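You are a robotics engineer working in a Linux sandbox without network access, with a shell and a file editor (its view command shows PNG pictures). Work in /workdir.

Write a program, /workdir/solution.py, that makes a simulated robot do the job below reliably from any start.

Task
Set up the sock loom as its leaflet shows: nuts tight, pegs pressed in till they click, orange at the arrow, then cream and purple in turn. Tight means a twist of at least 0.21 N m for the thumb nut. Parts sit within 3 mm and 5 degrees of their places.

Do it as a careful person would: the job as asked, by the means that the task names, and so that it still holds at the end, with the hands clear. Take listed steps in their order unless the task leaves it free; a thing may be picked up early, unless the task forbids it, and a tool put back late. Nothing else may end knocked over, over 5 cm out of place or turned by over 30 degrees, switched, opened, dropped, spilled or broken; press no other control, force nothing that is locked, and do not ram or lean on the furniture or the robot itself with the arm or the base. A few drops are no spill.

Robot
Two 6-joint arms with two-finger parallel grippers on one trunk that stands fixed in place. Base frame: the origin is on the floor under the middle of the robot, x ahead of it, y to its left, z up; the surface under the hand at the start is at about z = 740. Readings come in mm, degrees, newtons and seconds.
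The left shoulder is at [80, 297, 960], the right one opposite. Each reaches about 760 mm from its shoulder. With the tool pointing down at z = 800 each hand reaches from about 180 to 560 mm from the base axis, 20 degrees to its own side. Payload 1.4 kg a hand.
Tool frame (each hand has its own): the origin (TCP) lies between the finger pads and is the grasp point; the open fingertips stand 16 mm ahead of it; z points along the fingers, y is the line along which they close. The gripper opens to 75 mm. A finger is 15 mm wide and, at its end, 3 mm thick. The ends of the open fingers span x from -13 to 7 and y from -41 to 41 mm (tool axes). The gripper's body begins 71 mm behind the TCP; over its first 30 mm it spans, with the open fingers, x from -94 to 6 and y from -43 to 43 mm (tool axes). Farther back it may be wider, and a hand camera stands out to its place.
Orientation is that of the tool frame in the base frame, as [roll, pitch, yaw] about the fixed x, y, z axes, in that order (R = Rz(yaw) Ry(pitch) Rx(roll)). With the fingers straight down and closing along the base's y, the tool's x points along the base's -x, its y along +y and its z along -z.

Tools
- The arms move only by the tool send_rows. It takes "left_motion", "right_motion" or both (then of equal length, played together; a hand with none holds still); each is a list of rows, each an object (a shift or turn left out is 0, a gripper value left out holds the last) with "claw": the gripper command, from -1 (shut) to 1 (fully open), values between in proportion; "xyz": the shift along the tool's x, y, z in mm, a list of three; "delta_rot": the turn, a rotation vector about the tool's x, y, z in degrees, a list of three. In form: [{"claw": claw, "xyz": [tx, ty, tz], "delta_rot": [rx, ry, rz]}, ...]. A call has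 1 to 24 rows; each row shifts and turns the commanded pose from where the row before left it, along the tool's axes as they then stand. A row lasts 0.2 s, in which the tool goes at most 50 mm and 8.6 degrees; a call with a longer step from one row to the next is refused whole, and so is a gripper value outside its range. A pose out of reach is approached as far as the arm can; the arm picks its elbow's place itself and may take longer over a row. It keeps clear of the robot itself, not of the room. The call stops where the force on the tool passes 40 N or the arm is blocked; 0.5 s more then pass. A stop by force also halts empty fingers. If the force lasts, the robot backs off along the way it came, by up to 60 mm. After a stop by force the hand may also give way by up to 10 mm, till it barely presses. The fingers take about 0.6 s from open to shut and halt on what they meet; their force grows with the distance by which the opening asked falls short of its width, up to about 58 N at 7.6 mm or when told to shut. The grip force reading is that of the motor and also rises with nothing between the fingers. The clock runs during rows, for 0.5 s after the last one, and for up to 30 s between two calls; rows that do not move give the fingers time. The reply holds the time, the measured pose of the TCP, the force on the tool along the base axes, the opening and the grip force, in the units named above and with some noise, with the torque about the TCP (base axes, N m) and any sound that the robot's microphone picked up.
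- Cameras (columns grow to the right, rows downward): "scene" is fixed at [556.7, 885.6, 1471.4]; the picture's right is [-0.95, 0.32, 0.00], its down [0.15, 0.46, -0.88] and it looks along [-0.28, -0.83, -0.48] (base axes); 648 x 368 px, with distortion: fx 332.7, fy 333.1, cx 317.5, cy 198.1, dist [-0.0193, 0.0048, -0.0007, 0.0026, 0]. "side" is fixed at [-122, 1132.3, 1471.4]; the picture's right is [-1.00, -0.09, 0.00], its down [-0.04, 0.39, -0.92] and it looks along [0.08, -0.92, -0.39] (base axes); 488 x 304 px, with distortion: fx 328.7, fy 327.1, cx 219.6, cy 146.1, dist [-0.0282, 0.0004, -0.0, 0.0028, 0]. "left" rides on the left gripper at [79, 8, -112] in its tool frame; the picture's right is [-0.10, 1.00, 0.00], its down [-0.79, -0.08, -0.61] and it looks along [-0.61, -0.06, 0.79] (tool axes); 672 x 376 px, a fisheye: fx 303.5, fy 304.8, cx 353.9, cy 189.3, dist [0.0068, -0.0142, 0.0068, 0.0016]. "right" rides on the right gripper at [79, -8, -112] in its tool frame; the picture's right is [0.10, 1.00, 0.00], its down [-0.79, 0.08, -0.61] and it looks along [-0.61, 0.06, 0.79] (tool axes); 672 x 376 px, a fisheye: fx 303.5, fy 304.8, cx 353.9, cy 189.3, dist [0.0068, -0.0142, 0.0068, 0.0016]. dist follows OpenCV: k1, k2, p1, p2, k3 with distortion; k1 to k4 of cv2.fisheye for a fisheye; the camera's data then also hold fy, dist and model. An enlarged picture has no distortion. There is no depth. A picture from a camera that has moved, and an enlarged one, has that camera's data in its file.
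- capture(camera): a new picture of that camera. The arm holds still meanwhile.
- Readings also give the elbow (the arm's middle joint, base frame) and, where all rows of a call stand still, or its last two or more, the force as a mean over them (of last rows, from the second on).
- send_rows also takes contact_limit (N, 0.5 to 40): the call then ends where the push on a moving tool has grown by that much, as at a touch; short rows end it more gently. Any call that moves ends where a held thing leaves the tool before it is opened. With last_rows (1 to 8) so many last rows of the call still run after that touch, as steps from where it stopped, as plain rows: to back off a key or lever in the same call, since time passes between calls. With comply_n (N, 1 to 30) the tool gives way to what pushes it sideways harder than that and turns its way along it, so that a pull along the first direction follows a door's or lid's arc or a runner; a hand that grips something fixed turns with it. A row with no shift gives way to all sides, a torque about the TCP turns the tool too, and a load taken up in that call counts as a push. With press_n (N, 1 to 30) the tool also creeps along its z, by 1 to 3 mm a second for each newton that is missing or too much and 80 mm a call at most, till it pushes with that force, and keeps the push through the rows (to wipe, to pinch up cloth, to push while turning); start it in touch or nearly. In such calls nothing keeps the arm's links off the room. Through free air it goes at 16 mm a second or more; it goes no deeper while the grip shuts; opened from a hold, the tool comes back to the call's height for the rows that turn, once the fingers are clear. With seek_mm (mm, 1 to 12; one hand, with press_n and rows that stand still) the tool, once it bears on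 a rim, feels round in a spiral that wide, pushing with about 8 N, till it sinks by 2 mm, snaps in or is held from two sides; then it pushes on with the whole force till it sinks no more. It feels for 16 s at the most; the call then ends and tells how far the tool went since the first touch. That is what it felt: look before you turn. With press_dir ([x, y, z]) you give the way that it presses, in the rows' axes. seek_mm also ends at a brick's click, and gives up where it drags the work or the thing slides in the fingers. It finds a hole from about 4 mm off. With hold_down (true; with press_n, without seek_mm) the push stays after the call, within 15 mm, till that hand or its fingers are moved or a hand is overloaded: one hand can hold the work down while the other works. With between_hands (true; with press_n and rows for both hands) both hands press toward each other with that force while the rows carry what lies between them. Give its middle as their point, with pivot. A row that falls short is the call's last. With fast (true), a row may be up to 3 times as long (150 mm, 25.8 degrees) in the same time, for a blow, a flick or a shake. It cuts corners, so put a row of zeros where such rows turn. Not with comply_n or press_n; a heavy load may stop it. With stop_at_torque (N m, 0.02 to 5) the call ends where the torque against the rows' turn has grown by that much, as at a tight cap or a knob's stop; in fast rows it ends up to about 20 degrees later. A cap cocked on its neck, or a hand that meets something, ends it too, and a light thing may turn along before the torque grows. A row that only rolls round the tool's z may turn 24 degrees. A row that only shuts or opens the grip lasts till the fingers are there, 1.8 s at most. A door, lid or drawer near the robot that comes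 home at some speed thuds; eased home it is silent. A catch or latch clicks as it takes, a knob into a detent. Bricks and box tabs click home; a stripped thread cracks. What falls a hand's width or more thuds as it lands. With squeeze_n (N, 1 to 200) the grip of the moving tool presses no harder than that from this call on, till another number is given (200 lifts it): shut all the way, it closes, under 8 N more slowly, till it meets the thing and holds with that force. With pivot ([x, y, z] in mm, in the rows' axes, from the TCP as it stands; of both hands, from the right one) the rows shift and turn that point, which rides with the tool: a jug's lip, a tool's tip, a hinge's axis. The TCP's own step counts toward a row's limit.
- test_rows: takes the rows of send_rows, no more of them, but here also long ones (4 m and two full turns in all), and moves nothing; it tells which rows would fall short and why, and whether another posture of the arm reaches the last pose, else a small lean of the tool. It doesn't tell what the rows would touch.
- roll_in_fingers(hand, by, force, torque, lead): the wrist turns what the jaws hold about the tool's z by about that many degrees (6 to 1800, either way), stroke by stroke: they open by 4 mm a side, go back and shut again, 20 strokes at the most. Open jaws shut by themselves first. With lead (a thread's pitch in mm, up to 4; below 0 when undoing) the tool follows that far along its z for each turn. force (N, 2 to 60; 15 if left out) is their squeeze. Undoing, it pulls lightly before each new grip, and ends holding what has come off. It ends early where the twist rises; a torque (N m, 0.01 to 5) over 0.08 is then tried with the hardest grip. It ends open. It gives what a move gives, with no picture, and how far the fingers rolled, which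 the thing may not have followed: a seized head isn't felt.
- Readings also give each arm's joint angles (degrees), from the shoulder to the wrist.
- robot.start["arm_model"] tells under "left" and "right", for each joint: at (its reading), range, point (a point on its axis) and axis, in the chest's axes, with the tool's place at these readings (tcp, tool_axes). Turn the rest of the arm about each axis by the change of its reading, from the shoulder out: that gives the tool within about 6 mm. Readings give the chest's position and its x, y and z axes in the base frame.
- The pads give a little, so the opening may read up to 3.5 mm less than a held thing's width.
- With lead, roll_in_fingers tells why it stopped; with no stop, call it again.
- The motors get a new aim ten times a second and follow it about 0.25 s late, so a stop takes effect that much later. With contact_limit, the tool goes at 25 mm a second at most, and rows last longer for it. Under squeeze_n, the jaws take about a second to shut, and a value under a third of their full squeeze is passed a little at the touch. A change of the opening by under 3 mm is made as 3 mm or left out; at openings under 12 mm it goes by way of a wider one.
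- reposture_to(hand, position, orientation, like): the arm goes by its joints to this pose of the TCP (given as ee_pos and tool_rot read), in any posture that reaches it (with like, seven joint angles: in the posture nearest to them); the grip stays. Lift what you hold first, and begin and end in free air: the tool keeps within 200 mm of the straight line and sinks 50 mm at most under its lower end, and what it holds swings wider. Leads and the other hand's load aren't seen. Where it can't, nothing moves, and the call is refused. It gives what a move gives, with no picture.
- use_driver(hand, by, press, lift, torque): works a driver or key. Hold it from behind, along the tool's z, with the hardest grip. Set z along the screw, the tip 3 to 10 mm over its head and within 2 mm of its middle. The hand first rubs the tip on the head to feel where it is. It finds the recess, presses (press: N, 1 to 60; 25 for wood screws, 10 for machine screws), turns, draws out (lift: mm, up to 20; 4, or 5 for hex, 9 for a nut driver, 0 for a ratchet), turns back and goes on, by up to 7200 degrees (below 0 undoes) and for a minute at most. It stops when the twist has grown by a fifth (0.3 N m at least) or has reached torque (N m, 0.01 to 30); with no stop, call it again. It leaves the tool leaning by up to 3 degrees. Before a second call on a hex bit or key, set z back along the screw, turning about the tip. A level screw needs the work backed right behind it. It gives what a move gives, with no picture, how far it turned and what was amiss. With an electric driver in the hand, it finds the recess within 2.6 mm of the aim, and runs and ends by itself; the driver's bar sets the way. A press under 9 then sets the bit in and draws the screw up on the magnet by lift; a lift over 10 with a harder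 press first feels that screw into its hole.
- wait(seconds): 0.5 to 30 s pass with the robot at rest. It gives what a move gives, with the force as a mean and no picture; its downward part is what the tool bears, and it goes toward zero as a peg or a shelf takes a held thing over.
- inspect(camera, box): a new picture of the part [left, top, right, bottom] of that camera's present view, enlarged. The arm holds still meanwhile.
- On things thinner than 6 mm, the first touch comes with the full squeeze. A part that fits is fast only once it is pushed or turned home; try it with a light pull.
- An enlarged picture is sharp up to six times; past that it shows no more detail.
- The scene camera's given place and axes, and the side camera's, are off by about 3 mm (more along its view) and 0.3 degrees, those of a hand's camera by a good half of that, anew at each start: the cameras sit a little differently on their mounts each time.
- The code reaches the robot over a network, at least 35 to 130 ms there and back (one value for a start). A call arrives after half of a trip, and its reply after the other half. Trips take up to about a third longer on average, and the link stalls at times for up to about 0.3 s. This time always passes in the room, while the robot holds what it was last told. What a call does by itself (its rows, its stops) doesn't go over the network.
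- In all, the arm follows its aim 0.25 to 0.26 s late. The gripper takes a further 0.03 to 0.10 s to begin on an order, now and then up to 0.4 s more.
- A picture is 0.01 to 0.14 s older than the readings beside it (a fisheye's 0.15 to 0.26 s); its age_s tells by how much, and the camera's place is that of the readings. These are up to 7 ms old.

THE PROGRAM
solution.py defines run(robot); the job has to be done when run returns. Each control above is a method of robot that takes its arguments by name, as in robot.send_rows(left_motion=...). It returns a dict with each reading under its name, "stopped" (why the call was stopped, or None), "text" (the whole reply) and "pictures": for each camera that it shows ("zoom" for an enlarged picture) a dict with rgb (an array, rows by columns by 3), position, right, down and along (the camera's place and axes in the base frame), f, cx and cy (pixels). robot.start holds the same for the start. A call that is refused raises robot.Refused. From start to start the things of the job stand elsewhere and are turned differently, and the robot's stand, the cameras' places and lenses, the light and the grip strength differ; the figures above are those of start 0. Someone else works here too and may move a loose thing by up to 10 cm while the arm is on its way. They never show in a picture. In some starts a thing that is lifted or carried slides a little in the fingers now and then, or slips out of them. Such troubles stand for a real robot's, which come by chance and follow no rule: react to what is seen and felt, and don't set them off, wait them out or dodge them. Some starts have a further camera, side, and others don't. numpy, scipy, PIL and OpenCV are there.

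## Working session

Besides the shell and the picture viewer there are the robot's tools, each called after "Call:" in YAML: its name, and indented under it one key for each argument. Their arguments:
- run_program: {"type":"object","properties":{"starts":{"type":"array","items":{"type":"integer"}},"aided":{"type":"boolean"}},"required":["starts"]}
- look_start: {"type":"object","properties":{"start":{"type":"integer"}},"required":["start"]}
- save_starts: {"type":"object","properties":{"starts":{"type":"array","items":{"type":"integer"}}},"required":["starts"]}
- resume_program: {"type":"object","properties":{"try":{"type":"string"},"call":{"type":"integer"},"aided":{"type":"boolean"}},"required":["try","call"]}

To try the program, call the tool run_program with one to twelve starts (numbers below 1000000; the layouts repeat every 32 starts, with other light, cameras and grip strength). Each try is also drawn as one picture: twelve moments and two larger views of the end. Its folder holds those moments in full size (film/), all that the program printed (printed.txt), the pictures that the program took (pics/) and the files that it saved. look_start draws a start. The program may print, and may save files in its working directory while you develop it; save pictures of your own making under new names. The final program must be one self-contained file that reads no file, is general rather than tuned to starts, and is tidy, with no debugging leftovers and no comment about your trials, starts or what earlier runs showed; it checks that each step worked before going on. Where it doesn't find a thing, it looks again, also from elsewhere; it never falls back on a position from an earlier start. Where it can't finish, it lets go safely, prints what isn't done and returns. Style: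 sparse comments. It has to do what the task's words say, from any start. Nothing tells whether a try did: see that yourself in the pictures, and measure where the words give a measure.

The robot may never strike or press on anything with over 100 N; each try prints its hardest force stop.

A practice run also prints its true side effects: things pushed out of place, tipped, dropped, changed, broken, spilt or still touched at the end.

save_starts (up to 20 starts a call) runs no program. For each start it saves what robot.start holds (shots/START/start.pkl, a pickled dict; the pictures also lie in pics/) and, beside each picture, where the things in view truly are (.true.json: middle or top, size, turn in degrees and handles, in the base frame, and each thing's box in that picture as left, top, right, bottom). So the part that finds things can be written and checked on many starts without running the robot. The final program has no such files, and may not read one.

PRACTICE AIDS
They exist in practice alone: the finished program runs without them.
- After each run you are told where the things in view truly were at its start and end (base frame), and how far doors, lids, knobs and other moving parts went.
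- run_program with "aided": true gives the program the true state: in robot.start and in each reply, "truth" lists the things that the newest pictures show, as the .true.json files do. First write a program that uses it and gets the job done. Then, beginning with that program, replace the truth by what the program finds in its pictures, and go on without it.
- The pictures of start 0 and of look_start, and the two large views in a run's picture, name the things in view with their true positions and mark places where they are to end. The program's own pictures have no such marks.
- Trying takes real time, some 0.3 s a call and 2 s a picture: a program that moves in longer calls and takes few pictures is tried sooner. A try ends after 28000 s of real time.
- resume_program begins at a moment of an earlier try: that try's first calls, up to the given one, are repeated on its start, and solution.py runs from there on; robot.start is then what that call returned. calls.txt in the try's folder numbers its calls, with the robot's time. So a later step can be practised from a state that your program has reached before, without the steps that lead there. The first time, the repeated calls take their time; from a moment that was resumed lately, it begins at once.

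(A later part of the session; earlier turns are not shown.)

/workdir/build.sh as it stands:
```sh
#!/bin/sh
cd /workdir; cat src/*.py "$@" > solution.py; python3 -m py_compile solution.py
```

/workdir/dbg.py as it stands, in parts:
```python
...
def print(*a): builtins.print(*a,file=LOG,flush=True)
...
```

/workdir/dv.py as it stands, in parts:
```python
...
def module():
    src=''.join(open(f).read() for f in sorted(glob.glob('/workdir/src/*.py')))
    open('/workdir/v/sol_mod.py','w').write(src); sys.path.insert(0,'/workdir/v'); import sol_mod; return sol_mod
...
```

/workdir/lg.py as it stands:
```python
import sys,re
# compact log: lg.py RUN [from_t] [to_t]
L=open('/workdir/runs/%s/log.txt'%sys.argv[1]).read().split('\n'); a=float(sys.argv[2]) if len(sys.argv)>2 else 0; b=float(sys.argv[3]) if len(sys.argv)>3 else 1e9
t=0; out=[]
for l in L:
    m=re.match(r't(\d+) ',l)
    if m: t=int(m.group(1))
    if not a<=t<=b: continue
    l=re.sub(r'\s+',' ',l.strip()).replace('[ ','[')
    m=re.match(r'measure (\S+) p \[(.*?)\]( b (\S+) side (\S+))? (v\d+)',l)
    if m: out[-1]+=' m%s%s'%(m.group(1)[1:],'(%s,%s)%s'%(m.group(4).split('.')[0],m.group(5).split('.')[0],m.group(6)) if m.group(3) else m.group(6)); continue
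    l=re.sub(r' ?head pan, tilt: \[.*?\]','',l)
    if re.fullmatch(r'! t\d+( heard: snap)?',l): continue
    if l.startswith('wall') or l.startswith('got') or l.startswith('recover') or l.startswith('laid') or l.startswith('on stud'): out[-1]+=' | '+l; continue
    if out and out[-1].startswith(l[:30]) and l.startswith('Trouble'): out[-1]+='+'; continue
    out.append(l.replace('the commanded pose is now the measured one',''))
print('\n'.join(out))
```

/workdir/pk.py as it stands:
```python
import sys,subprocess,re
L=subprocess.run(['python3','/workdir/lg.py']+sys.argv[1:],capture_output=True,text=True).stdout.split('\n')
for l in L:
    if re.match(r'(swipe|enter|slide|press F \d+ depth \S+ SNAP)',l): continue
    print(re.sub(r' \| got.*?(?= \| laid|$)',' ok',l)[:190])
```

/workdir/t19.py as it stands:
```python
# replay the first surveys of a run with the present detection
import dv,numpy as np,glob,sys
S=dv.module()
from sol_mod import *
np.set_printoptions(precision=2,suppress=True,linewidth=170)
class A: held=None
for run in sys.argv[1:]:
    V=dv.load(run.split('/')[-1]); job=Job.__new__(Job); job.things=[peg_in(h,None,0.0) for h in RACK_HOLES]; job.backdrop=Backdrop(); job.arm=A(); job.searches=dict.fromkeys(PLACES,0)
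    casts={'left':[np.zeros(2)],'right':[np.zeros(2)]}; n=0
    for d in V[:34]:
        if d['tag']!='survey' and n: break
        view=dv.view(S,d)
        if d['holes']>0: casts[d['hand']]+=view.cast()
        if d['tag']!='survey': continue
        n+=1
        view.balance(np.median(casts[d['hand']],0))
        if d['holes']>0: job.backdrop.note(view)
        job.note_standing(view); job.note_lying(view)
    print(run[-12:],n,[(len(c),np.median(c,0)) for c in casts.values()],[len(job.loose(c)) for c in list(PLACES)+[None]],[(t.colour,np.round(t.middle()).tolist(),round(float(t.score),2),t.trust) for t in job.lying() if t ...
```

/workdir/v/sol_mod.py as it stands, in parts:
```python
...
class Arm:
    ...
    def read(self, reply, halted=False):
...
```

View /workdir/v/a.png

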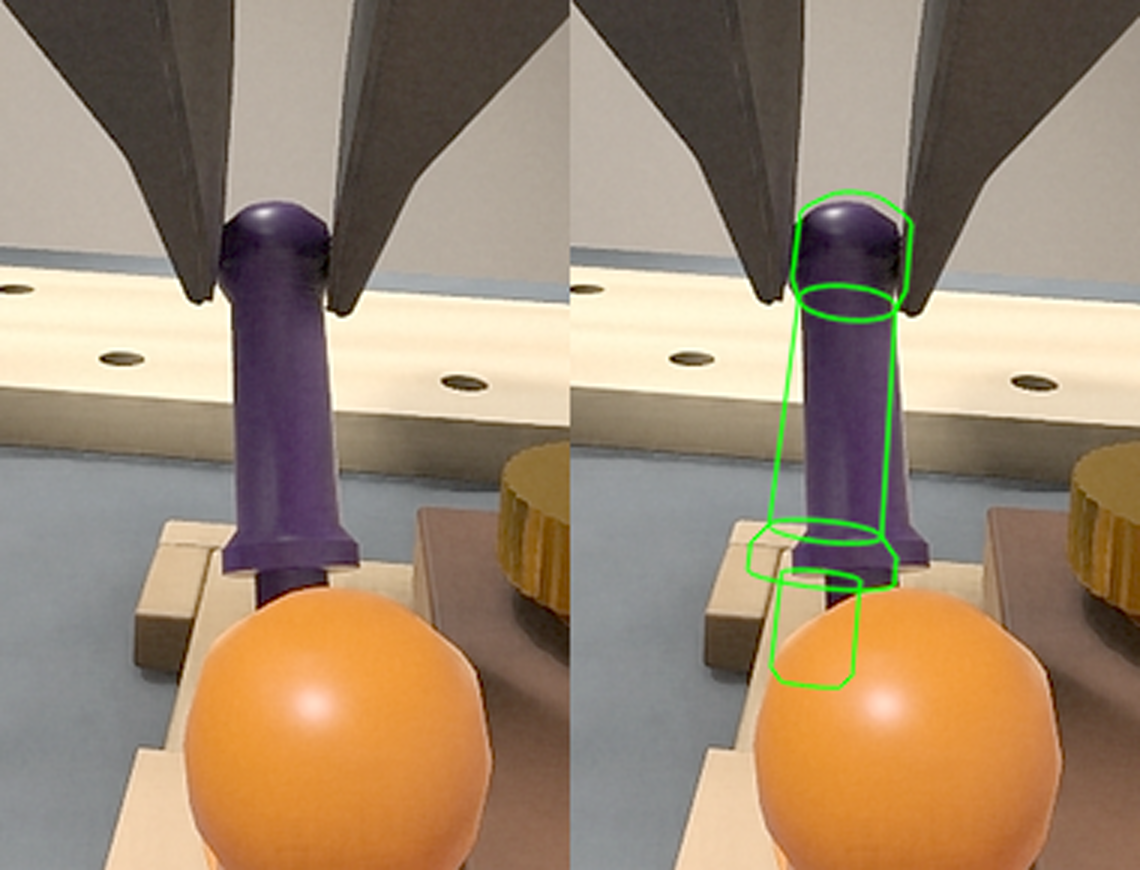

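```bash
cd /workdir && cat > t44.py <<'E'
import re,glob,numpy as np
rows=[]
for f in sorted(glob.glob('runs/03[469]_start*/log.txt')):
    L=open(f).read().split('\n'); cur=None
    for l in L:
        l=re.sub(r'\s+',' ',l.strip()).replace('[ ','[')
        m=re.match(r't(\d+) (PICK|CARRY) (\w+) (\w+)( STAND)? \[(.*?)\] h(\S+) e(\S+) s\S+ yaw (\S+) lean (\S+) side (\S+) .*',l)
        if m: cur=dict(run=f[5:-8],t=int(m[1]),head='head' in l and not m[5] and m[2]=='PICK',lean=float(m[10]),side=float(m[11]),e=float(m[8]),pos=m[6],got=None,meas=[],lost=None,n=0); rows.append(cur); continue
        if cur is None: continue
        m=re.match(r'got w (\S+) p \[(.*?)\]',l)
        if m: cur['got']=np.array(m[2].split(),float); cur['w']=float(m[1])
        m=re.match(r'measure (\S+) p \[(.*?)\]',l)
        if m and float(m[1])>.8: cur['meas'].append(np.array(m[2].split(),float))
        if l.startswith('swipe'): cur['n']+=1
        if 'left the tool' in l and cur['lost'] is None: cur['lost']=l[:50]
        if 'not to be made out' in l and cur['lost'] is None: cur['lost']='unclear'
R=[r for r in rows if r['head'] and r['got'] is not None]
print(len(R),'lost',sum(r['lost'] is not None for r in R))
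np.set_printoptions(precision=1,suppress=True,linewidth=200)
for lo,hi in((-50,-20),(-20,-5),(-5,10),(10,25),(25,40),(40,70)):
    Q=[r for r in R if lo<r['lean']<=hi]; M=[r for r in Q if r['meas']]
    if M: print(lo,hi,len(Q),'lost',sum(r['lost'] is not None for r in Q),'got z',np.percentile([r['got'][2] for r in Q],(5,50,95)),'meas z',np.percentile([r['meas'][0][2] for r in M],(5,25,50,75,95,100)),'x',np.percentile([r['meas'][0][0] for r in M],(0,5,50,95,100)))
for r in R:
    if r['lost']: print(r['run'],r['t'],r['pos'],'lean',r['lean'],r['side'],'e',r['e'],r['got'],r['w'],[m for m in r['meas'][:2]],r['lost'])
E
python3 t44.py
```

```text
418 lost 17
-50 -20 21 lost 2 got z [10.1 12.1 14.3] meas z [ 9.4 10.1 11.1 11.9 13.1 13.9] x [-6.1 -5.8 -2.7 -0.3  0.2]
-20 -5 223 lost 3 got z [10.4 11.3 12.1] meas z [ 8.8  9.8 10.4 10.7 11.6 13.6] x [-6.2 -2.6 -1.   1.5  4.6]
-5 10 50 lost 4 got z [ 9.9 10.7 15.2] meas z [ 8.2  9.2  9.8 11.6 13.9 15.1] x [-5.2 -3.4 -0.7  2.1  3.5]
10 25 28 lost 3 got z [10.6 11.9 13.7] meas z [ 9.5 10.3 10.6 12.2 13.3 14.2] x [-2.8 -1.9  0.2  2.3  3.2]
25 40 70 lost 4 got z [11.4 12.2 13.7] meas z [ 9.7 10.6 11.  11.3 12.3 16.6] x [-2.4 -1.7  0.1  1.9  6. ]
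40 70 26 lost 1 got z [11.1 12.3 15.5] meas z [10.5 10.8 11.6 12.7 15.6 16.8] x [-0.5 -0.3  0.6  4.1  7. ]
034_start111 2208 -152.2 -360.7 757.9 lean 0.0 0.0 e -0.0 [-1.3  0.1 10.3] 13.3 [] unclear
034_start133 1378 -33.9 247.1 764.7 lean 51.0 0.0 e -21.0 [ 2.6 -0.5 12.2] 13.6 [] unclear
034_start43 1451 -99.8 194.6 758.1 lean 32.0 0.0 e -2.0 [ 1.1  0.5 12.8] 13.2 [] unclear
034_start46 880 -43.3 420.1 752.2 lean 15.0 0.0 e 25.0 [-0.9 -1.7 11.4] 13.5 [] ! t912 stopped in row 4 (left hand): the held thin
034_start46 1273 13.4 379.3 757.7 lean -1.0 10.0 e -1.0 [-0.2 -0.9 11.9] 13.8 [] ! t1304 stopped in row 6 (left hand): the held thi
034_start64 1716 78.9 -381.1 757.9 lean 31.0 0.0 e -1.0 [ 1.6 -0.3 11.9] 13.2 [] unclear
036_start20 1300 -104.7 376.5 757.4 lean 0.0 10.0 e -0.0 [-2.8 -1.3 11.8] 13.3 [array([-2.7, -0.2, 12. ])] unclear
036_start20 1369 -100.4 84. 757.4 lean 0.0 0.0 e 0.0 [-1.7  0.2 10.5] 13.3 [] unclear
036_start20 1560 -107.7 30.7 757.7 lean 11.0 0.0 e -1.0 [-0.1 -0.2 10.4] 13.3 [] unclear
036_start22 1074 -171.3 343.8 761.5 lean 21.0 0.0 e 4.0 [-1.3  1.1 11.3] 13.2 [array([ 0.7,  0.5, 12.6])] unclear
036_start25 1993 151.6 -198.4 751.2 lean 26.0 9.0 e 19.0 [ 0.6  0.3 13.7] 13.5 [] ! t2017 stopped in row 6 (right hand): the held th
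039_start23 2521 -141.2 -75.1 757.8 lean -21.0 -0.0 e -1.0 [-2.6 -0.  11.8] 13.8 [] ! t2548 stopped in row 6 (left hand): the held thi
039_start265 2211 -120.3 141.5 758.  lean -7.0 -0.0 e -2.0 [ 1.6 -1.  11.6] 13.2 [] ! t2247 stopped in row 4 (left hand): the held thi
039_start265 3646 -162.6 -25.7 757.8 lean -41.0 -0.0 e -1.0 [-6.4 -0.5  9.5] 13.9 [array([-6.1,  0.2,  9.7]), array([-5.7,  0.2,  8.6])] unclear
039_start297 1853 -173.4 106. 757.2 lean 30.0 0.0 e 0.0 [-0.8  2.9 13.9] 13.4 [array([ 1.1,  0.2, 12.8])] unclear
039_start56 2891 -137.3 56.1 757.8 lean -11.0 -0.0 e -1.0 [-3.3  0.4 10.9] 13.6 [] ! t2912 stopped in row 5 (right hand): the held th
039_start99 1926 -149.2 190.1 757.8 lean -11.0 -0.0 e -1.0 [-0.1 -0.9 11.9] 13.2 [] ! t1965 stopped in row 2 (right hand): the held th
```

```bash
cd /workdir && cat x22.py; for s in 25 57 48; do echo == $s; python3 pk.py 039_start$s | cut -c1-210 | grep -v survey | tail -32; done
```

```text
# ---- experiment: J = jam pegs on purpose, G = drop pegs in the gutter by the nut, F = plain job
MODES={(287.1, 174.1, 993.4): 'J', (250.7, 307.6, 967.6): 'J', (331.3, 217.9, 967.3): 'J', (266.2, 295.1, 1020.8): 'G', (263.3, 296.4, 967.1): 'G', (341.9, 297.7, 968.4): 'G', (301.9, 256.8, 1031.4): 'F', (289.3, 273.0, 967.3): 'F', (305.5, 251.5, 968.1): 'F', (298.2, 146.2, 968.1): 'F', (288.8, 330.4, 1010.9): 'F', (297.3, 150.7, 967.6): 'F'}
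CAP[0]=4300
_run=run
def run(robot):
    here=np.array(robot.start['left_ee_pos']); key=min(MODES,key=lambda k:norm(here-k)); mode=MODES[key]
    print('MODE',mode,norm(here-key)); rng=np.random.default_rng(5)
    if mode=='J':
        _strain,_press=Arm.strain,Job.press
        def strain(self,point,force):
            lead=_strain(self,point,force)
            if LAST.get('bias') is not None and np.ndim(force)==1 and force[2]<-3: lead=lead+_strain(self,self.held.p,LAST['bias'])
            return lead
        def press(self,hole,forces,sway=0.0):
            if not sway and tuple(nearest(PEG_HOLES,hole)) not in self.presses and rng.random()<0.7:
                a,f=rng.uniform(0,360),rng.uniform(1.5,3.2); LAST['bias']=rot('z',a)[:,0]*f; print('   bias %.1f N at %.0f'%(f,a))
            try: return _press(self,hole,forces,sway)
            finally: LAST['bias']=None
        Arm.strain,Job.press=strain,press
    if mode=='G':
        CAP[0]=3600
        def work(self):
            self.get_ready()
            for side in (-1,1): self.attempt(self.survey,side)
            self.complete('brown'); self.complete('brass')
            _loose=self.loose; self.fit_peg=self.lay
            def drop(spot):
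                arm=self.arms[1]; best=[]
                for a in self.arms: a.daring=0
                for t in self.lying():
                    if t.kind=='peg' and t.middle()[0]<120 and not t.doubtful() or t.kind=='peg' and t.score>0.75 and t.middle()[0]<120:
                        g=grasps(t,False); g=some(g,g.width>50); g=some(g._replace(cost=g.cost+effort(arm,g.p,g.R,g.opening,target=t)),slice(None))
                        best.append((g.cost.min(),t,some(g,g.cost.argmin())))
                cost,t,g=min(best,key=lambda b:b[0]); LAST['colour']=t.colour
                choose=self.choose
                def only_wide(arm,thing,direct,like=None,limit=np.inf):
                    g=grasps(thing,False); g=some(g,g.width>50); c=g.cost+effort(arm,g.p,g.R,g.opening,target=thing)
                    return some(g._replace(cost=c),(c+4*apart(g,like.p,like.R)).argmin())
                self.choose=only_wide
                try: self.take(arm,t,g,False)
                finally: self.choose=choose
                arm.rise(14,step=4); arm.rise(16)
                R=tool(0,38); p=spot-R@arm.held.middle()
                arm.travel(arm.joints(p+35*UP,R)); self.observe(); arm.line(p,R,step=3); arm.settle(p,R)
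                self.release(66); self.search(spot)
            for k in range(12):
                spot=np.array([rng.uniform(156,161),rng.uniform(-195,-155),760.])
                self.loose=_loose; self.attempt(drop,spot)
                self.loose=lambda c:[t for t in _loose(c) if t.middle()[0]>141 and -300<t.middle()[1]<-100]
                print(T(),'DROPPED',spot,[desc(t) for t in self.loose(LAST['colour'])])
                for n in range(10):
                    if not self.loose(LAST['colour']):
                        self.attempt(self.search,spot)
                        if not self.loose(LAST['colour']): break
                    self.attempt(self.advance,LAST['colour'])
                print(T(),'GUTTER steps',n,'left',[desc(t) for t in self.loose(LAST['colour'])])
                self.failed.clear()
                if self.loose(LAST['colour']): break
        Job.work=work
    _run(robot)
== 25
t1818 CARRY right cream [-104.1 -74.5 757.8] h-152 e-1 s0.86 yaw -62 lean 10 side -1 open 67 w 51 cost 0.1 d0.0 v128 ok
t1869 DROPPED [158.2 -156. 760. ] ['cream [150.3 -157.6 746.8] h-96 e-1 s0.68']
t1869 CARRY right cream [150.3 -157.6 746.8] h-96 e-1 s0.68 yaw 2 lean 35 side -1 open 59 w 51 cost 5.8 d3.7 v133 ok | laid yaw -120 lean 20 side 0 [-149.5 -372.3 809.8]
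t1925 GUTTER steps 1 left []
t1925 CARRY right cream [-148.4 -369.5 758.2] h141 e-2 s0.89 yaw -129 lean 10 side -2 open 67 w 51 cost 0.2 d0.0 v139 ok
t1980 DROPPED [160.5 -161.2 760. ] ['cream [162.9 -159.4 745. ] h-90 e5 s0.74']
t1980 CARRY right cream [162.9 -159.4 745. ] h-90 e5 s0.74 yaw -8 lean 44 side 5 open 59 w 51 cost 24.0 d2.2 v144
Trouble: the fingers do not get down | recover t2000 [151.9 -156.2 769. ] w 59.1 v145
t2016 CARRY right cream [162. -162.1 746.7] h-90 e-1 s0.75 yaw 90 lean 11 side -36 open 17 w 10 cost 25.4 d2.2 v148
! t2024 stopped in row 15 (right hand): the force on the tool passed its limit at 40 N (the readings are from after the stop); 
Trouble: stopped in row 15 (right hand): the force on the tool passed its limit at 40 N (the readings are from after the stop);  | recover t2025 [158. -165.3 816.3] w 48.3 v148
t2040 CARRY right cream [161.7 -161.2 746.9] h-90 e-1 s0.67 yaw -8 lean 40 side -1 open 67 w 51 cost 21.7 d2.2 v151 ok | laid yaw -60 lean 20 side 1 [-105.4 -127.4 811.6]
t2094 GUTTER steps 3 left []
t2094 CARRY right cream [43.3 -228.3 757.6] h-179 e-1 s0.82 yaw -89 lean 10 side -1 open 67 w 51 cost 0.2 d0.0 v157 ok
t2144 DROPPED [158. -175.3 760. ] ['cream [158.8 -178.2 747.1] h-89 e-2 s0.75']
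t2144 CARRY right cream [158.8 -178.2 747.1] h-89 e-2 s0.75 yaw -88 lean 13 side 27 open 17 w 10 cost 14.5 d0.7 v162 ok | laid yaw 120 lean 10 side -0 [-101.7 -58.6 813.5]
t2205 GUTTER steps 1 left []
t2205 CARRY right cream [-104.5 -55. 757.5] h120 e-0 s0.80 yaw 30 lean 10 side 0 open 67 w 51 cost 0.1 d0.0 v168 ok
t2264 DROPPED [159.4 -192.6 760. ] ['cream [164.4 -191.6 746.9] h93 e-1 s0.85']
t2264 CARRY right cream [164.4 -191.6 746.9] h93 e-1 s0.85 yaw 3 lean 45 side 1 open 59 w 51 cost 15.1 d0.7 v173 ok | laid yaw 60 lean 19 side -0 [-106.5 71.6 809.3]
t2323 GUTTER steps 1 left []
t2323 CARRY right cream [-103.9 75.8 757.6] h152 e-1 s0.84 yaw 62 lean 10 side 1 open 67 w 51 cost 0.2 d0.0 v179 ok
t2375 DROPPED [158.8 -184.1 760. ] ['cream [158. -181.4 747. ] h90 e-2 s0.68']
t2375 CARRY right cream [158. -181.4 747. ] h90 e-2 s0.68 yaw 90 lean 13 side -27 open 17 w 10 cost 13.0 d2.2 v184 ok | laid yaw 120 lean 20 side 0 [-124.9 100.1 807.7]
t2435 GUTTER steps 1 left []
t2435 CARRY right cream [-127.5 105.7 757.5] h120 e-0 s0.80 yaw 30 lean 10 side 0 open 67 w 51 cost 0.1 d0.0 v190 ok
t2494 DROPPED [160.4 -192.4 760. ] []
t2504 GUTTER steps 0 left []
Not done: 1 x orange peg not fitted; 7 x purple peg not fitted; 8 x cream peg not fitted
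END t2509 open {'brown': 0, 'brass': 0, 'orange': 1, 'purple': 7, 'cream': 8} tight 2 fails 0 cpu 335 MB 264


== 57
t1819 GUTTER steps 1 left []
t1819 CARRY right cream [-132.1 79. 757.9] h138 e-1 s0.85 yaw 48 lean 10 side 1 open 67 w 51 cost 0.1 d0.0 v144 ok
t1877 DROPPED [160.5 -161.2 760. ] []
t1887 GUTTER steps 0 left []
t1887 CARRY right cream [-71.6 -25.7 757.9] h103 e-1 s0.63 yaw 5 lean 15 side 1 open 67 w 51 cost 0.8 d0.0 v152 ok
t1938 DROPPED [158. -175.3 760. ] ['cream [151.4 -175.4 746.9] h83 e-1 s0.75']
t1938 CARRY right cream [151.4 -175.4 746.9] h83 e-1 s0.75 yaw 1 lean 35 side 1 open 67 w 51 cost 4.2 d3.7 v157 ok | laid yaw 40 lean 21 side 0 [-152.3 25.1 809.2]
t1993 GUTTER steps 1 left []
t1993 CARRY right cream [-145.5 29.1 757.8] h125 e-1 s0.79 yaw 35 lean 10 side 1 open 67 w 51 cost 0.2 d0.0 v163 ok
t2040 DROPPED [159.4 -192.6 760. ] ['cream [151.6 -186.1 747. ] h106 e-2 s0.78']
t2040 CARRY right cream [151.6 -186.1 747. ] h106 e-2 s0.78 yaw 8 lean 45 side 2 open 59 w 51 cost 5.5 d3.7 v168 ok | laid yaw 40 lean 20 side -0 [-148.4 -189.3 807.7]
t2097 GUTTER steps 1 left []
t2097 CARRY right cream [-152.5 -189.3 757.4] h137 e0 s0.86 yaw 47 lean 10 side -0 open 67 w 51 cost 0.1 d0.0 v174 ok
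t2154 DROPPED [158.8 -184.1 760. ] ['cream [153.1 -177.1 746.9] h90 e-1 s0.81']
t2154 CARRY right cream [153.1 -177.1 746.9] h90 e-1 s0.81 yaw 0 lean 35 side 1 open 67 w 51 cost 2.8 d3.7 v179 ok | laid yaw 40 lean 21 side -0 [-107. -31.2 807.8]
t2209 GUTTER steps 1 left []
t2209 CARRY right cream [-115.3 -37.5 757.7] h130 e-1 s0.83 yaw 40 lean 10 side 1 open 67 w 51 cost 0.1 d0.0 v185 ok
t2262 DROPPED [160.4 -192.4 760. ] ['cream [165.6 -154.6 746.8] h90 e-1 s0.69']
t2262 CARRY right cream [165.6 -154.6 746.8] h90 e-1 s0.69 yaw -8 lean 40 side 1 open 59 w 51 cost 19.7 d3.7 v190
Trouble: the fingers do not get down | recover t2286 [160.7 -153.3 760.3] w 59.2 v191
t2304 PICK right cream [149.1 -187.3 747.5] h94 e4 s0.51 yaw -86 lean 15 side 10 open 20 w 13 cost 31.6 d3.7 head v194
Trouble: the fingers do not get down | recover t2325 [148.8 -207.9 768.9] w 20.2 v195
t2340 PICK right cream [150.9 -189.8 747. ] h91 e-1 s0.79 yaw 91 lean 12 side -10 open 20 w 13 cost 37.7 d3.7 head v198
Trouble: the fingers do not get down | recover t2366 [148. -207.7 768.7] w 20.0 v199
t2385 PICK right cream [150.8 -189.5 746.9] h92 e-1 s0.62 yaw -88 lean 9 side 10 open 20 w 13 cost 40.9 d3.7 head v203
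Trouble: the fingers do not get down | recover t2408 [149.3 -208.1 768.4] w 20.0 v204
t2422 PICK right cream [150.7 -190.1 747. ] h91 e-1 s0.77 yaw 91 lean 17 side -10 open 20 w 13 cost 40.4 d3.7 head v207 ok | laid yaw -40 lean 15 side 1 [-121.8 12.7 809.7]
t2485 GUTTER steps 5 left []
Not done: 1 x orange peg not fitted; 7 x purple peg not fitted; 8 x cream peg not fitted
END t2490 open {'brown': 0, 'brass': 0, 'orange': 1, 'purple': 7, 'cream': 8} tight 2 fails 0 cpu 371 MB 263


== 48
MODE G 0.0
t98 PICK left brown [-100.8 139.3 756.3] h-65 e-1 s0.95 yaw -65 lean 9 side -1 open 60 w 43 cost 0.0 d0.7 v23 ok
rails [(760.0, 760.6)] | on stud yaw -90 lean 10 side 4 t153
t153 PICK right brown [-118.6 -159.5 756.8] h79 e-0 s0.87 yaw 79 lean 10 side -1 open 60 w 43 cost 0.0 d0.7 v27 ok
rails [(760.3, 761.0)] | on stud yaw 90 lean 10 side -4 t208
t208 PICK right brass [-104.5 43.7 759.3] h-1 e8 s0.94 yaw -61 lean 17 side 6 open 45 w 27 cost 0.0 d0.7 v31 ok
t254 tighten [0. -173. 785.]
tight right yaw 106 lean -0 side 1 42 [0.09, 0.08, 0.09, 0.1, 0.03, 0.05, 0.08, 0.07, 0.08, 0.06, 0.21, 0.35, 0.44, 0.48]
t494 PICK left brass [-124.2 -41.4 760.4] h3 e11 s0.91 yaw -73 lean 35 side 5 open 45 w 27 cost 0.0 d0.7 v36 ok
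t557 tighten [0. 173. 785.]
tight left yaw 67 lean -0 side 0 43 [0.07, 0.07, 0.07, 0.03, 0.09, 0.1, 0.09, 0.07, 0.08, 0.32, 0.21, 0.38, 0.38, 0.48]
t805 CARRY right cream [-155.8 -227.9 757.7] h25 e-1 s0.86 yaw -65 lean 10 side 1 open 67 w 51 cost 0.2 d0.0 v41 ok
t864 DROPPED [160. -162.7 760. ] ['cream [162.8 -163.9 746.8] h92 e-1 s0.76', 'cream [158.3 -265.2 747. ] h73 e-1 s0.77']
t864 CARRY right cream [158.3 -265.2 747. ] h73 e-1 s0.77 yaw -9 lean 45 side 1 open 59 w 51 cost 7.9 d0.7 v46
Trouble: the arm fell short of its aim | recover t896 [161.3 -262.5 823.9] w 59.1 v47
t912 CARRY right cream [158.1 -265. 746.8] h73 e-1 s0.77 yaw 73 lean 43 side -18 open 19 w 10 cost 12.0 d0.7 v50 ok | laid yaw 101 lean 40 side 0 [-101.7 14.2 805.5]
t964 CARRY right cream [162.6 -163.9 746.8] h93 e-1 s0.67 yaw -88 lean 11 side 36 open 17 w 10 cost 27.5 d2.2 v53 ok | laid yaw 60 lean 10 side -0 [-103.2 -192.7 812.5]
t1026 GUTTER steps 3 left []
t1026 CARRY right cream [-104.8 27.9 759.5] h101 e-0 s0.77 yaw 11 lean 10 side 0 open 67 w 51 cost 0.0 d0.0 v59 ok
t1080 DROPPED [158.6 -183.6 760. ] ['cream [159.3 -182.5 746.9] h91 e-1 s0.77']
t1080 CARRY right cream [159.3 -182.5 746.9] h91 e-1 s0.77 yaw 9 lean 45 side 1 open 59 w 51 cost 9.5 d2.2 v64
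Trouble: the fingers did not shut on the cream peg | recover t1105 [146.9 -186.3 757.5] w 44.4 v65
Trouble: no cream peg can be taken | recover t1122 [42.1 -72. 901.9] w 51.3 v68+ | recover t1140 [-66.8 43.3 900.7] w 58.2 v71+ | recover t1168 [68.4 -75.6 904.8] w 58.2 v77+ | recover t1186
t1329 GUTTER steps 9 left ['cream [167. -180.3 746.7] h88 e-1 s0.70']
Not done: 1 x orange peg not fitted; 7 x purple peg not fitted; 8 x cream peg not fitted
END t1336 open {'brown': 0, 'brass': 0, 'orange': 1, 'purple': 7, 'cream': 8} tight 2 fails 0 cpu 184 MB 265
```

```bash
cd /workdir && for r in runs/03[2469]_start*; do n=$(basename $r); case $n in 039_start25|039_start57|039_start48) continue;; esac; python3 pk.py $n | awk -v n=$n 'match($0,/(PICK|CARRY) [a-z]+ (cream|purple|orange) \[[-0-9. ]+\]/){s=substr($0,RSTART,RLENGTH); sub(/.*\[/,"",s); split(s,a," "); if (a[1]+0>141) {printf "%s %s\n",n,substr($0,1,135); f=1; next}} f&&/^Trouble/{print "      ",substr($0,1,90)} {f=0}'; done | sed 's/_start/ /' | cut -c1-150
```

```text
032 37 t3067 CARRY right cream [150.9 -361.1 747. ] h86 e-1 s0.57 yaw -4 lean 45 side 1 open 59 w 51 cost 15.5 d0.0 v263
       Trouble: the fingers do not get down | recover t3087 [143.1 -361.4 760.3] w 58.8 v264
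032 37 t3237 CARRY right cream [151.6 -361. 746.9] h84 e-1 s0.64 yaw -6 lean 45 side 1 open 59 w 51 cost 16.6 d1.5 v276
       Trouble: the fingers do not get down | recover t3257 [146. -360.2 760.3] w 58.8 v277
032 37 t3275 CARRY right cream [151.8 -360.9 747. ] h84 e-1 s0.65 yaw -6 lean 45 side 1 open 59 w 51 cost 30.3 d0.0 v280
       Trouble: the fingers do not get down | recover t3293 [143.6 -360.6 761.5] w 58.8 v281
032 37 t3311 CARRY right cream [152.1 -360.9 747. ] h85 e-1 s0.67 yaw -5 lean 45 side 1 open 59 w 51 cost 36.4 d0.0 v284
       Trouble: the fingers do not get down | recover t3333 [142. -359.7 762.5] w 58.8 v285
032 37 t3351 CARRY right cream [151.8 -361. 747. ] h83 e-2 s0.65 yaw -7 lean 45 side 2 open 59 w 51 cost 38.5 d1.5 v288
       Trouble: the fingers do not get down | recover t3371 [144.5 -361.2 761.1] w 58.8 v289
032 37 t3390 CARRY right cream [151.9 -361.6 747.1] h85 e-2 s0.63 yaw -5 lean 45 side 2 open 59 w 51 cost 48.6 d0.0 v292
       Trouble: the fingers do not get down | recover t3411 [143. -361.7 760.6] w 58.8 v293
032 37 t3429 CARRY right cream [151.7 -360.9 747. ] h84 e-2 s0.65 yaw -6 lean 45 side 2 open 59 w 51 cost 50.9 d1.5 v296
       Trouble: the fingers do not get down | recover t3451 [144.5 -360.2 758.9] w 58.8 v297
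032 37 t3470 CARRY right cream [151.9 -361.1 746.9] h84 e-1 s0.66 yaw -6 lean 45 side 1 open 59 w 51 cost 63.8 d0.0 v300
       Trouble: the fingers do not get down | recover t3491 [143.3 -360.7 760.3] w 58.8 v301
032 37 t3509 CARRY right cream [151.9 -361.1 747. ] h84 e-2 s0.77 yaw -6 lean 45 side 2 open 59 w 51 cost 71.5 d0.0 v304
       Trouble: the fingers do not get down | recover t3529 [141.7 -360.3 761.5] w 58.8 v305
032 37 t3547 CARRY right cream [151.9 -361. 746.9] h84 e-1 s0.80 yaw -6 lean 45 side 1 open 59 w 51 cost 77.5 d0.0 v308
       Trouble: the fingers do not get down | recover t3566 [142. -359.9 761.6] w 58.8 v309
032 37 t3584 CARRY right cream [152. -360.9 746.9] h85 e-1 s0.71 yaw -5 lean 45 side 1 open 59 w 51 cost 85.0 d0.0 v312
       Trouble: the fingers do not get down | recover t3605 [143.7 -361.4 760.8] w 58.8 v313
032 37 t3623 CARRY right cream [152. -361. 746.9] h84 e-1 s0.66 yaw -6 lean 45 side 1 open 59 w 51 cost 92.3 d0.0 v316
       Trouble: the fingers do not get down | recover t3644 [143. -359.9 761.1] w 58.8 v317
032 37 t3662 CARRY right cream [152.1 -360.8 746.9] h84 e-1 s0.67 yaw -6 lean 45 side 1 open 59 w 51 cost 98.8 d0.0 v320
       Trouble: the fingers do not get down | recover t3680 [143.9 -359.6 760.6] w 58.8 v321
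032 37 t3698 CARRY right cream [151.9 -361.2 747. ] h84 e-2 s0.67 yaw -6 lean 45 side 2 open 59 w 51 cost 106.7 d0.0 v324
       Trouble: the fingers do not get down | recover t3720 [142.2 -359.9 761.4] w 58.8 v325
032 37 t3738 CARRY right cream [152. -360.8 746.9] h84 e-1 s0.71 yaw -6 lean 45 side 1 open 59 w 51 cost 113.1 d0.0 v328
       Trouble: the fingers do not get down | recover t3760 [143.8 -360.3 760.8] w 58.8 v329
032 37 t3779 CARRY right cream [152. -360.8 747. ] h85 e-1 s0.73 yaw -5 lean 45 side 1 open 59 w 51 cost 119.3 d0.0 v332
       Trouble: the fingers do not get down | recover t3800 [143.1 -360.8 760.5] w 58.6 v333
032 37 t3818 CARRY right cream [152.2 -360.9 746.9] h85 e-1 s0.69 yaw -5 lean 45 side 1 open 59 w 51 cost 126.7 d0.0 v336
       Trouble: the fingers do not get down | recover t3840 [141.9 -360.4 761. ] w 58.8 v337
032 37 t3858 CARRY right cream [151.9 -361. 747. ] h84 e-1 s0.79 yaw -6 lean 45 side 1 open 59 w 51 cost 134.3 d0.0 v340
       Trouble: the fingers do not get down | recover t3879 [141.7 -360.5 761.8] w 58.6 v341
032 37 t3898 CARRY right cream [151.1 -360.5 747.1] h81 e-2 s0.57 yaw -65 lean 50 side 19 open 19 w 10 cost 23.2 d3.0 v344
       Trouble: the fingers do not get down | recover t3916 [148.3 -352.1 763.6] w 18.5 v345
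032 37 t3949 CARRY right cream [156.3 -362. 747.1] h85 e-2 s0.65 yaw -5 lean 45 side 2 open 59 w 51 cost 132.8 d3.0 v351
       Trouble: the cream peg is not where it was | recover t3961 [140. -362.3 787.4] w 58.6 v352
032 47 t2491 CARRY right cream [153.4 -284.3 746.9] h105 e-1 s0.66 yaw -55 lean 50 side 18 open 19 w 10 cost 21.1 d3.0 v197
       Trouble: the fingers do not get down | recover t2512 [146.5 -273.1 764. ] w 18.6 v198
034 111 t2832 CARRY right cream [153.4 -284.5 746.8] h105 e-1 s0.59 yaw 7 lean 40 side 1 open 59 w 51 cost 8.9 d0.7 v250 ok | laid yaw -0 lean 
034 133 t2843 CARRY right cream [151.8 -359.9 746.6] h84 e-0 s0.68 yaw 2 lean 45 side 0 open 67 w 51 cost 4.4 d0.7 v214 ok | laid yaw -0 lean 2
034 133 t3156 CARRY right cream [161.2 -269.6 746.9] h84 e-1 s0.77 yaw 2 lean 40 side 1 open 59 w 51 cost 12.4 d0.7 v250 ok | laid yaw 20 lean 
034 134 t1632 CARRY left purple [171.3 227.1 746.8] h-98 e-1 s0.74 yaw -0 lean 30 side -1 open 67 w 51 cost 2.6 d0.7 v112 ok | laid yaw -100 le
034 43 t1404 CARRY left purple [161.4 303.6 747.3] h-100 e-2 s0.86 yaw -2 lean 30 side -2 open 67 w 51 cost 2.2 d0.7 v103 ok | laid yaw -119 l
036 16 t2200 CARRY right cream [157.8 -265.3 747.2] h74 e-2 s0.67 yaw -8 lean 40 side 2 open 59 w 51 cost 10.6 d0.7 v186 ok | laid yaw 20 lean
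036 20 t2441 CARRY right cream [152.3 -316.4 747.4] h98 e-2 s0.80 yaw -0 lean 40 side 2 open 67 w 51 cost 2.0 d0.7 v192 ok | laid yaw 80 lean 
036 24 t3116 CARRY right cream [145.8 -261.9 754.1] h-172 e-22 s0.85 yaw 15 lean 38 side -17 open 38 w 10 cost 11.3 d0.7 v254 ok | laid yaw -4
036 25 t1993 PICK right cream [151.6 -198.4 751.2] h-48 e19 s0.77 yaw -52 lean 26 side 9 open 27 w 13 cost 10.4 d0.7 head v160 ok
036 25 t2276 CARRY right cream [161.2 -178.5 746.8] h-91 e-1 s0.79 yaw -1 lean 40 side -1 open 67 w 51 cost 6.9 d0.7 v183
       Trouble: the fingers do not get down | recover t2294 [151.7 -178.5 761.9] w 66.6 v184
036 25 t2310 CARRY right cream [161.7 -178.1 746.5] h-92 e1 s0.81 yaw -2 lean 40 side 1 open 59 w 51 cost 16.7 d0.7 v187
       Trouble: the arm fell short of its aim | recover t2327 [163.2 -181.3 828.3] w 66.3 v188
036 25 t2342 CARRY right cream [161.8 -176.5 746.9] h-93 e-1 s0.62 yaw -3 lean 40 side -1 open 67 w 51 cost 26.1 d2.2 v191
       Trouble: the fingers did not shut on the cream peg | recover t2367 [148.4 -173.9 761.7] w 
036 25 t3122 CARRY right cream [167.8 71.8 747. ] h-92 e-2 s0.35 yaw -2 lean 45 side -2 open 59 w 51 cost 13.3 d0.7 v317
       Trouble: the fingers did not shut on the cream peg | recover t3144 [154.8 73. 757.5] w 43.
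036 25 t3442 CARRY left cream [174.5 150.7 747.1] h87 e-2 s0.45 yaw -3 lean 40 side 2 open 59 w 51 cost 20.1 d2.2 v355
       Trouble: the fingers did not shut on the cream peg | recover t3464 [163.3 151.1 758.2] w 4
036 25 t3499 CARRY left cream [173.9 144.9 747.1] h-93 e-2 s0.36 yaw -3 lean 40 side -2 open 59 w 51 cost 23.6 d2.2 v364
       Trouble: the fingers did not shut on the cream peg | recover t3526 [162. 147.8 757.2] w 43
036 25 t3541 CARRY left cream [173.8 143.1 747.1] h-93 e-2 s0.40 yaw -3 lean 40 side -2 open 59 w 51 cost 28.6 d2.2 v368
       Trouble: the fingers did not shut on the cream peg | recover t3569 [162.5 143.2 757.7] w 4
036 25 t3610 CARRY left cream [174.1 144.2 747.1] h84 e-2 s0.36 yaw -6 lean 40 side 2 open 59 w 51 cost 39.6 d3.7 v375
       Trouble: the fingers did not shut on the cream peg | recover t3644 [163.9 143.6 760.6] w 4
036 26 t2245 CARRY right cream [161.1 -317. 746.9] h-98 e-1 s0.59 yaw 0 lean 40 side -1 open 67 w 51 cost 7.6 d0.7 v172 ok | laid yaw 120 lean
036 27 t1370 CARRY left purple [165.6 356.7 746.7] h-72 e-1 s0.77 yaw 10 lean 40 side -1 open 67 w 51 cost 14.3 d0.7 v92 ok | laid yaw 0 lean 
039 56 t2834 CARRY right cream [144.2 -262.9 754.4] h-173 e-24 s0.68 yaw 14 lean 37 side -16 open 38 w 10 cost 11.8 d0.7 v224 ok | laid yaw 10
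```

```bash
cd /workdir && python3 -c "import dv; dv.module()" && (ls -d runs/03[2469]_start* | awk 'NR%2' | xargs python3 t19.py > v/t19a.txt 2>&1 & ls -d runs/03[2469]_start* | awk 'NR%2==0' | (sleep 2; xargs python3 t19.py) > v/t19b.txt 2>&1; wait); cat v/t19a.txt v/t19b.txt | sed -E 's/\[\([0-9]+, array.*\)\)\] \[([0-9])/[\1/' | cut -c1-190
```

```text
Still running in the background as job /tmp/bash_jobs.1000/b147ca1d2080 (pid 18378).
```

```bash
cd /workdir; cat /tmp/bash_jobs.1000/b147ca1d2080/rc 2>/dev/null; ps aux | grep t19 | grep -v grep | head; cat v/t19a.txt v/t19b.txt | sed -E 's/\[\([0-9]+, array.*\)\)\] \[([0-9])/[\1/' | cut -c1-190
```

```text
0
/032_start33 15 [2, 2, 1, 7, 7, 0] [('cream', [-9.0, -379.0, 758.0], 0.58, 3), ('cream', [-29.0, -232.0, 758.0], 0.57, 3), ('purple', [17.0, 231.0, 758.0], 0.58, 3), ('purple', [15.0, 376.0,
/032_start35 16 [2, 2, 1, 7, 8, 0] [('purple', [93.0, 356.0, 758.0], 0.58, 3)]
/032_start37 17 [2, 2, 1, 7, 8, 0] [('cream', [-110.0, -422.0, 747.0], 0.55, 2), ('purple', [-124.0, 358.0, 758.0], 0.54, 3)]
/032_start39 13 [2, 2, 1, 7, 8, 0] []
/032_start41 16 [2, 2, 1, 7, 8, 0] [('purple', [52.0, 352.0, 758.0], 0.58, 3), ('purple', [-12.0, 233.0, 758.0], 0.53, 3)]
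/032_start45 16 [2, 2, 1, 7, 8, 0] [('purple', [57.0, 231.0, 758.0], 0.6, 3)]
034_start103 16 [2, 2, 1, 7, 8, 0] [('purple', [127.0, 289.0, 758.0], 0.57, 3)]
034_start133 17 [2, 2, 1, 7, 8, 0] [('cream', [49.0, -421.0, 751.0], 0.53, 3), ('purple', [-124.0, 358.0, 758.0], 0.54, 3)]
034_start137 17 [2, 2, 1, 7, 8, 0] [('purple', [52.0, 351.0, 758.0], 0.51, 3)]
/034_start44 15 [2, 2, 1, 7, 8, 0] [('purple', [30.0, 352.0, 758.0], 0.51, 3)]
/034_start64 15 [2, 2, 1, 7, 8, 0] [('cream', [-130.0, -358.0, 758.0], 0.56, 3), ('purple', [19.0, 381.0, 758.0], 0.56, 3)]
/034_start72 16 [2, 2, 1, 7, 8, 0] [('purple', [-187.0, 332.0, 758.0], 0.56, 3)]
/036_start16 15 [2, 2, 1, 7, 8, 0] [('cream', [-94.0, -361.0, 758.0], 0.58, 3), ('cream', [-28.0, -356.0, 758.0], 0.58, 3), ('purple', [-123.0, 357.0, 758.0], 0.58, 3)]
/036_start18 17 [2, 2, 1, 7, 8, 0] []
/036_start20 16 [2, 2, 1, 7, 8, 0] [('cream', [152.0, -316.0, 747.0], 0.56, 2), ('purple', [-105.0, 378.0, 758.0], 0.52, 3), ('purple', [-101.0, 234.0, 758.0], 0.58, 3)]
/036_start22 17 [2, 2, 1, 7, 8, 0] [('purple', [-19.0, 234.0, 758.0], 0.4, 3)]
/036_start24 14 [2, 2, 1, 7, 8, 0] [('purple', [47.0, 357.0, 758.0], 0.6, 3), ('purple', [-90.0, 229.0, 758.0], 0.6, 2)]
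/036_start26 16 [2, 2, 1, 7, 8, 0] [('cream', [162.0, -317.0, 747.0], 0.53, 2), ('purple', [69.0, 359.0, 758.0], 0.59, 3)]
039_start166 26 [2, 2, 1, 7, 8, 0] [('cream', [160.0, -328.0, 747.0], 0.56, 1)]
/039_start23 17 [2, 2, 1, 7, 8, 0] []
/039_start25 16 [2, 2, 1, 7, 8, 0] [('cream', [-82.0, -353.0, 758.0], 0.55, 3)]
039_start297 16 [2, 2, 1, 7, 8, 0] [('purple', [52.0, 352.0, 758.0], 0.56, 3)]
/039_start51 16 [2, 2, 1, 7, 8, 0] [('purple', [50.0, 356.0, 758.0], 0.59, 3)]
/039_start57 16 [2, 2, 1, 7, 8, 0] [('cream', [-82.0, -353.0, 758.0], 0.57, 3)]
/032_start34 16 [2, 2, 1, 7, 8, 0] []
/032_start36 17 [2, 2, 1, 7, 8, 0] [('purple', [-76.0, 370.0, 758.0], 0.58, 3), ('purple', [46.0, 356.0, 758.0], 0.59, 3)]
/032_start38 15 [2, 2, 1, 7, 8, 0] [('cream', [160.0, -328.0, 747.0], 0.55, 2)]
/032_start40 16 [2, 2, 1, 7, 8, 0] []
/032_start42 16 [2, 2, 1, 7, 8, 0] []
/032_start47 16 [2, 2, 1, 7, 8, 0] [('cream', [-151.0, -361.0, 758.0], 0.56, 3), ('purple', [15.0, 354.0, 758.0], 0.55, 3)]
034_start111 14 [2, 2, 1, 7, 8, 0] [('cream', [-151.0, -361.0, 758.0], 0.58, 3), ('purple', [15.0, 353.0, 758.0], 0.58, 3)]
034_start134 15 [2, 2, 1, 7, 7, 0] [('cream', [-149.0, -447.0, 747.0], 0.57, 2), ('cream', [40.0, -393.0, 758.0], 0.55, 3)]
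/034_start43 16 [2, 2, 1, 7, 8, 0] []
/034_start46 17 [2, 2, 1, 7, 8, 0] [('purple', [-49.0, 242.0, 758.0], 0.6, 3), ('purple', [123.0, 290.0, 758.0], 0.47, 3)]
/034_start67 16 [2, 2, 1, 7, 8, 0] [('purple', [18.0, 379.0, 758.0], 0.59, 2), ('purple', [93.0, 356.0, 758.0], 0.54, 3)]
/034_start74 16 [2, 2, 1, 7, 8, 0] [('purple', [11.0, 246.0, 758.0], 0.52, 2)]
/036_start17 26 [2, 2, 1, 7, 7, 0] [('purple', [-90.0, 239.0, 757.0], 0.59, 3)]
/036_start19 17 [2, 2, 1, 7, 8, 0] [('cream', [-26.0, -418.0, 754.0], 0.59, 3), ('purple', [50.0, 356.0, 758.0], 0.6, 3)]
/036_start21 17 [2, 2, 1, 7, 8, 0] [('cream', [134.0, -226.0, 758.0], 0.56, 3)]
/036_start23 17 [2, 2, 1, 7, 8, 0] []
/036_start25 16 [2, 2, 1, 7, 8, 0] [('cream', [-82.0, -353.0, 758.0], 0.58, 3)]
/036_start27 17 [2, 2, 1, 7, 8, 0] [('purple', [-86.0, 361.0, 758.0], 0.59, 3), ('purple', [47.0, 355.0, 758.0], 0.59, 3), ('purple', [-29.0, 231.0, 758.0], 0.56, 3)]
/039_start19 17 [2, 2, 1, 7, 8, 0] [('purple', [-110.0, 351.0, 758.0], 0.6, 3)]
039_start233 17 [2, 2, 1, 7, 8, 0] [('purple', [52.0, 352.0, 758.0], 0.58, 3)]
039_start265 17 [2, 2, 1, 7, 8, 0] [('purple', [-132.0, 367.0, 758.0], 0.58, 2), ('purple', [52.0, 352.0, 758.0], 0.49, 3)]
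/039_start48 15 [2, 2, 1, 7, 8, 0] [('cream', [-94.0, -361.0, 758.0], 0.56, 3), ('cream', [-28.0, -356.0, 758.0], 0.56, 3)]
/039_start56 14 [2, 2, 1, 7, 8, 0] [('purple', [47.0, 357.0, 758.0], 0.59, 3)]
/039_start99 16 [2, 2, 1, 7, 8, 0] [('purple', [93.0, 356.0, 758.0], 0.57, 3)]
```

```bash
cd /workdir && ./build.sh dbg.py dbg2.py && rm -rf old/src_040 && cp -r src old/src_040 && grep -n "CAP" solution.py | head -3; df -h /workdir | tail -1; du -sh runs; free -m | head -2
```

```text
2048:CAP=[4600]
2051:    if reply['time_s']>CAP[0]: CAP[0]=1e9; raise TimeUp()
/dev/vda        252G   14G   69G  17% /
12G	runs
               total        used        free      shared  buff/cache   available
Mem:            3984         371        3636          13         201        3613
```

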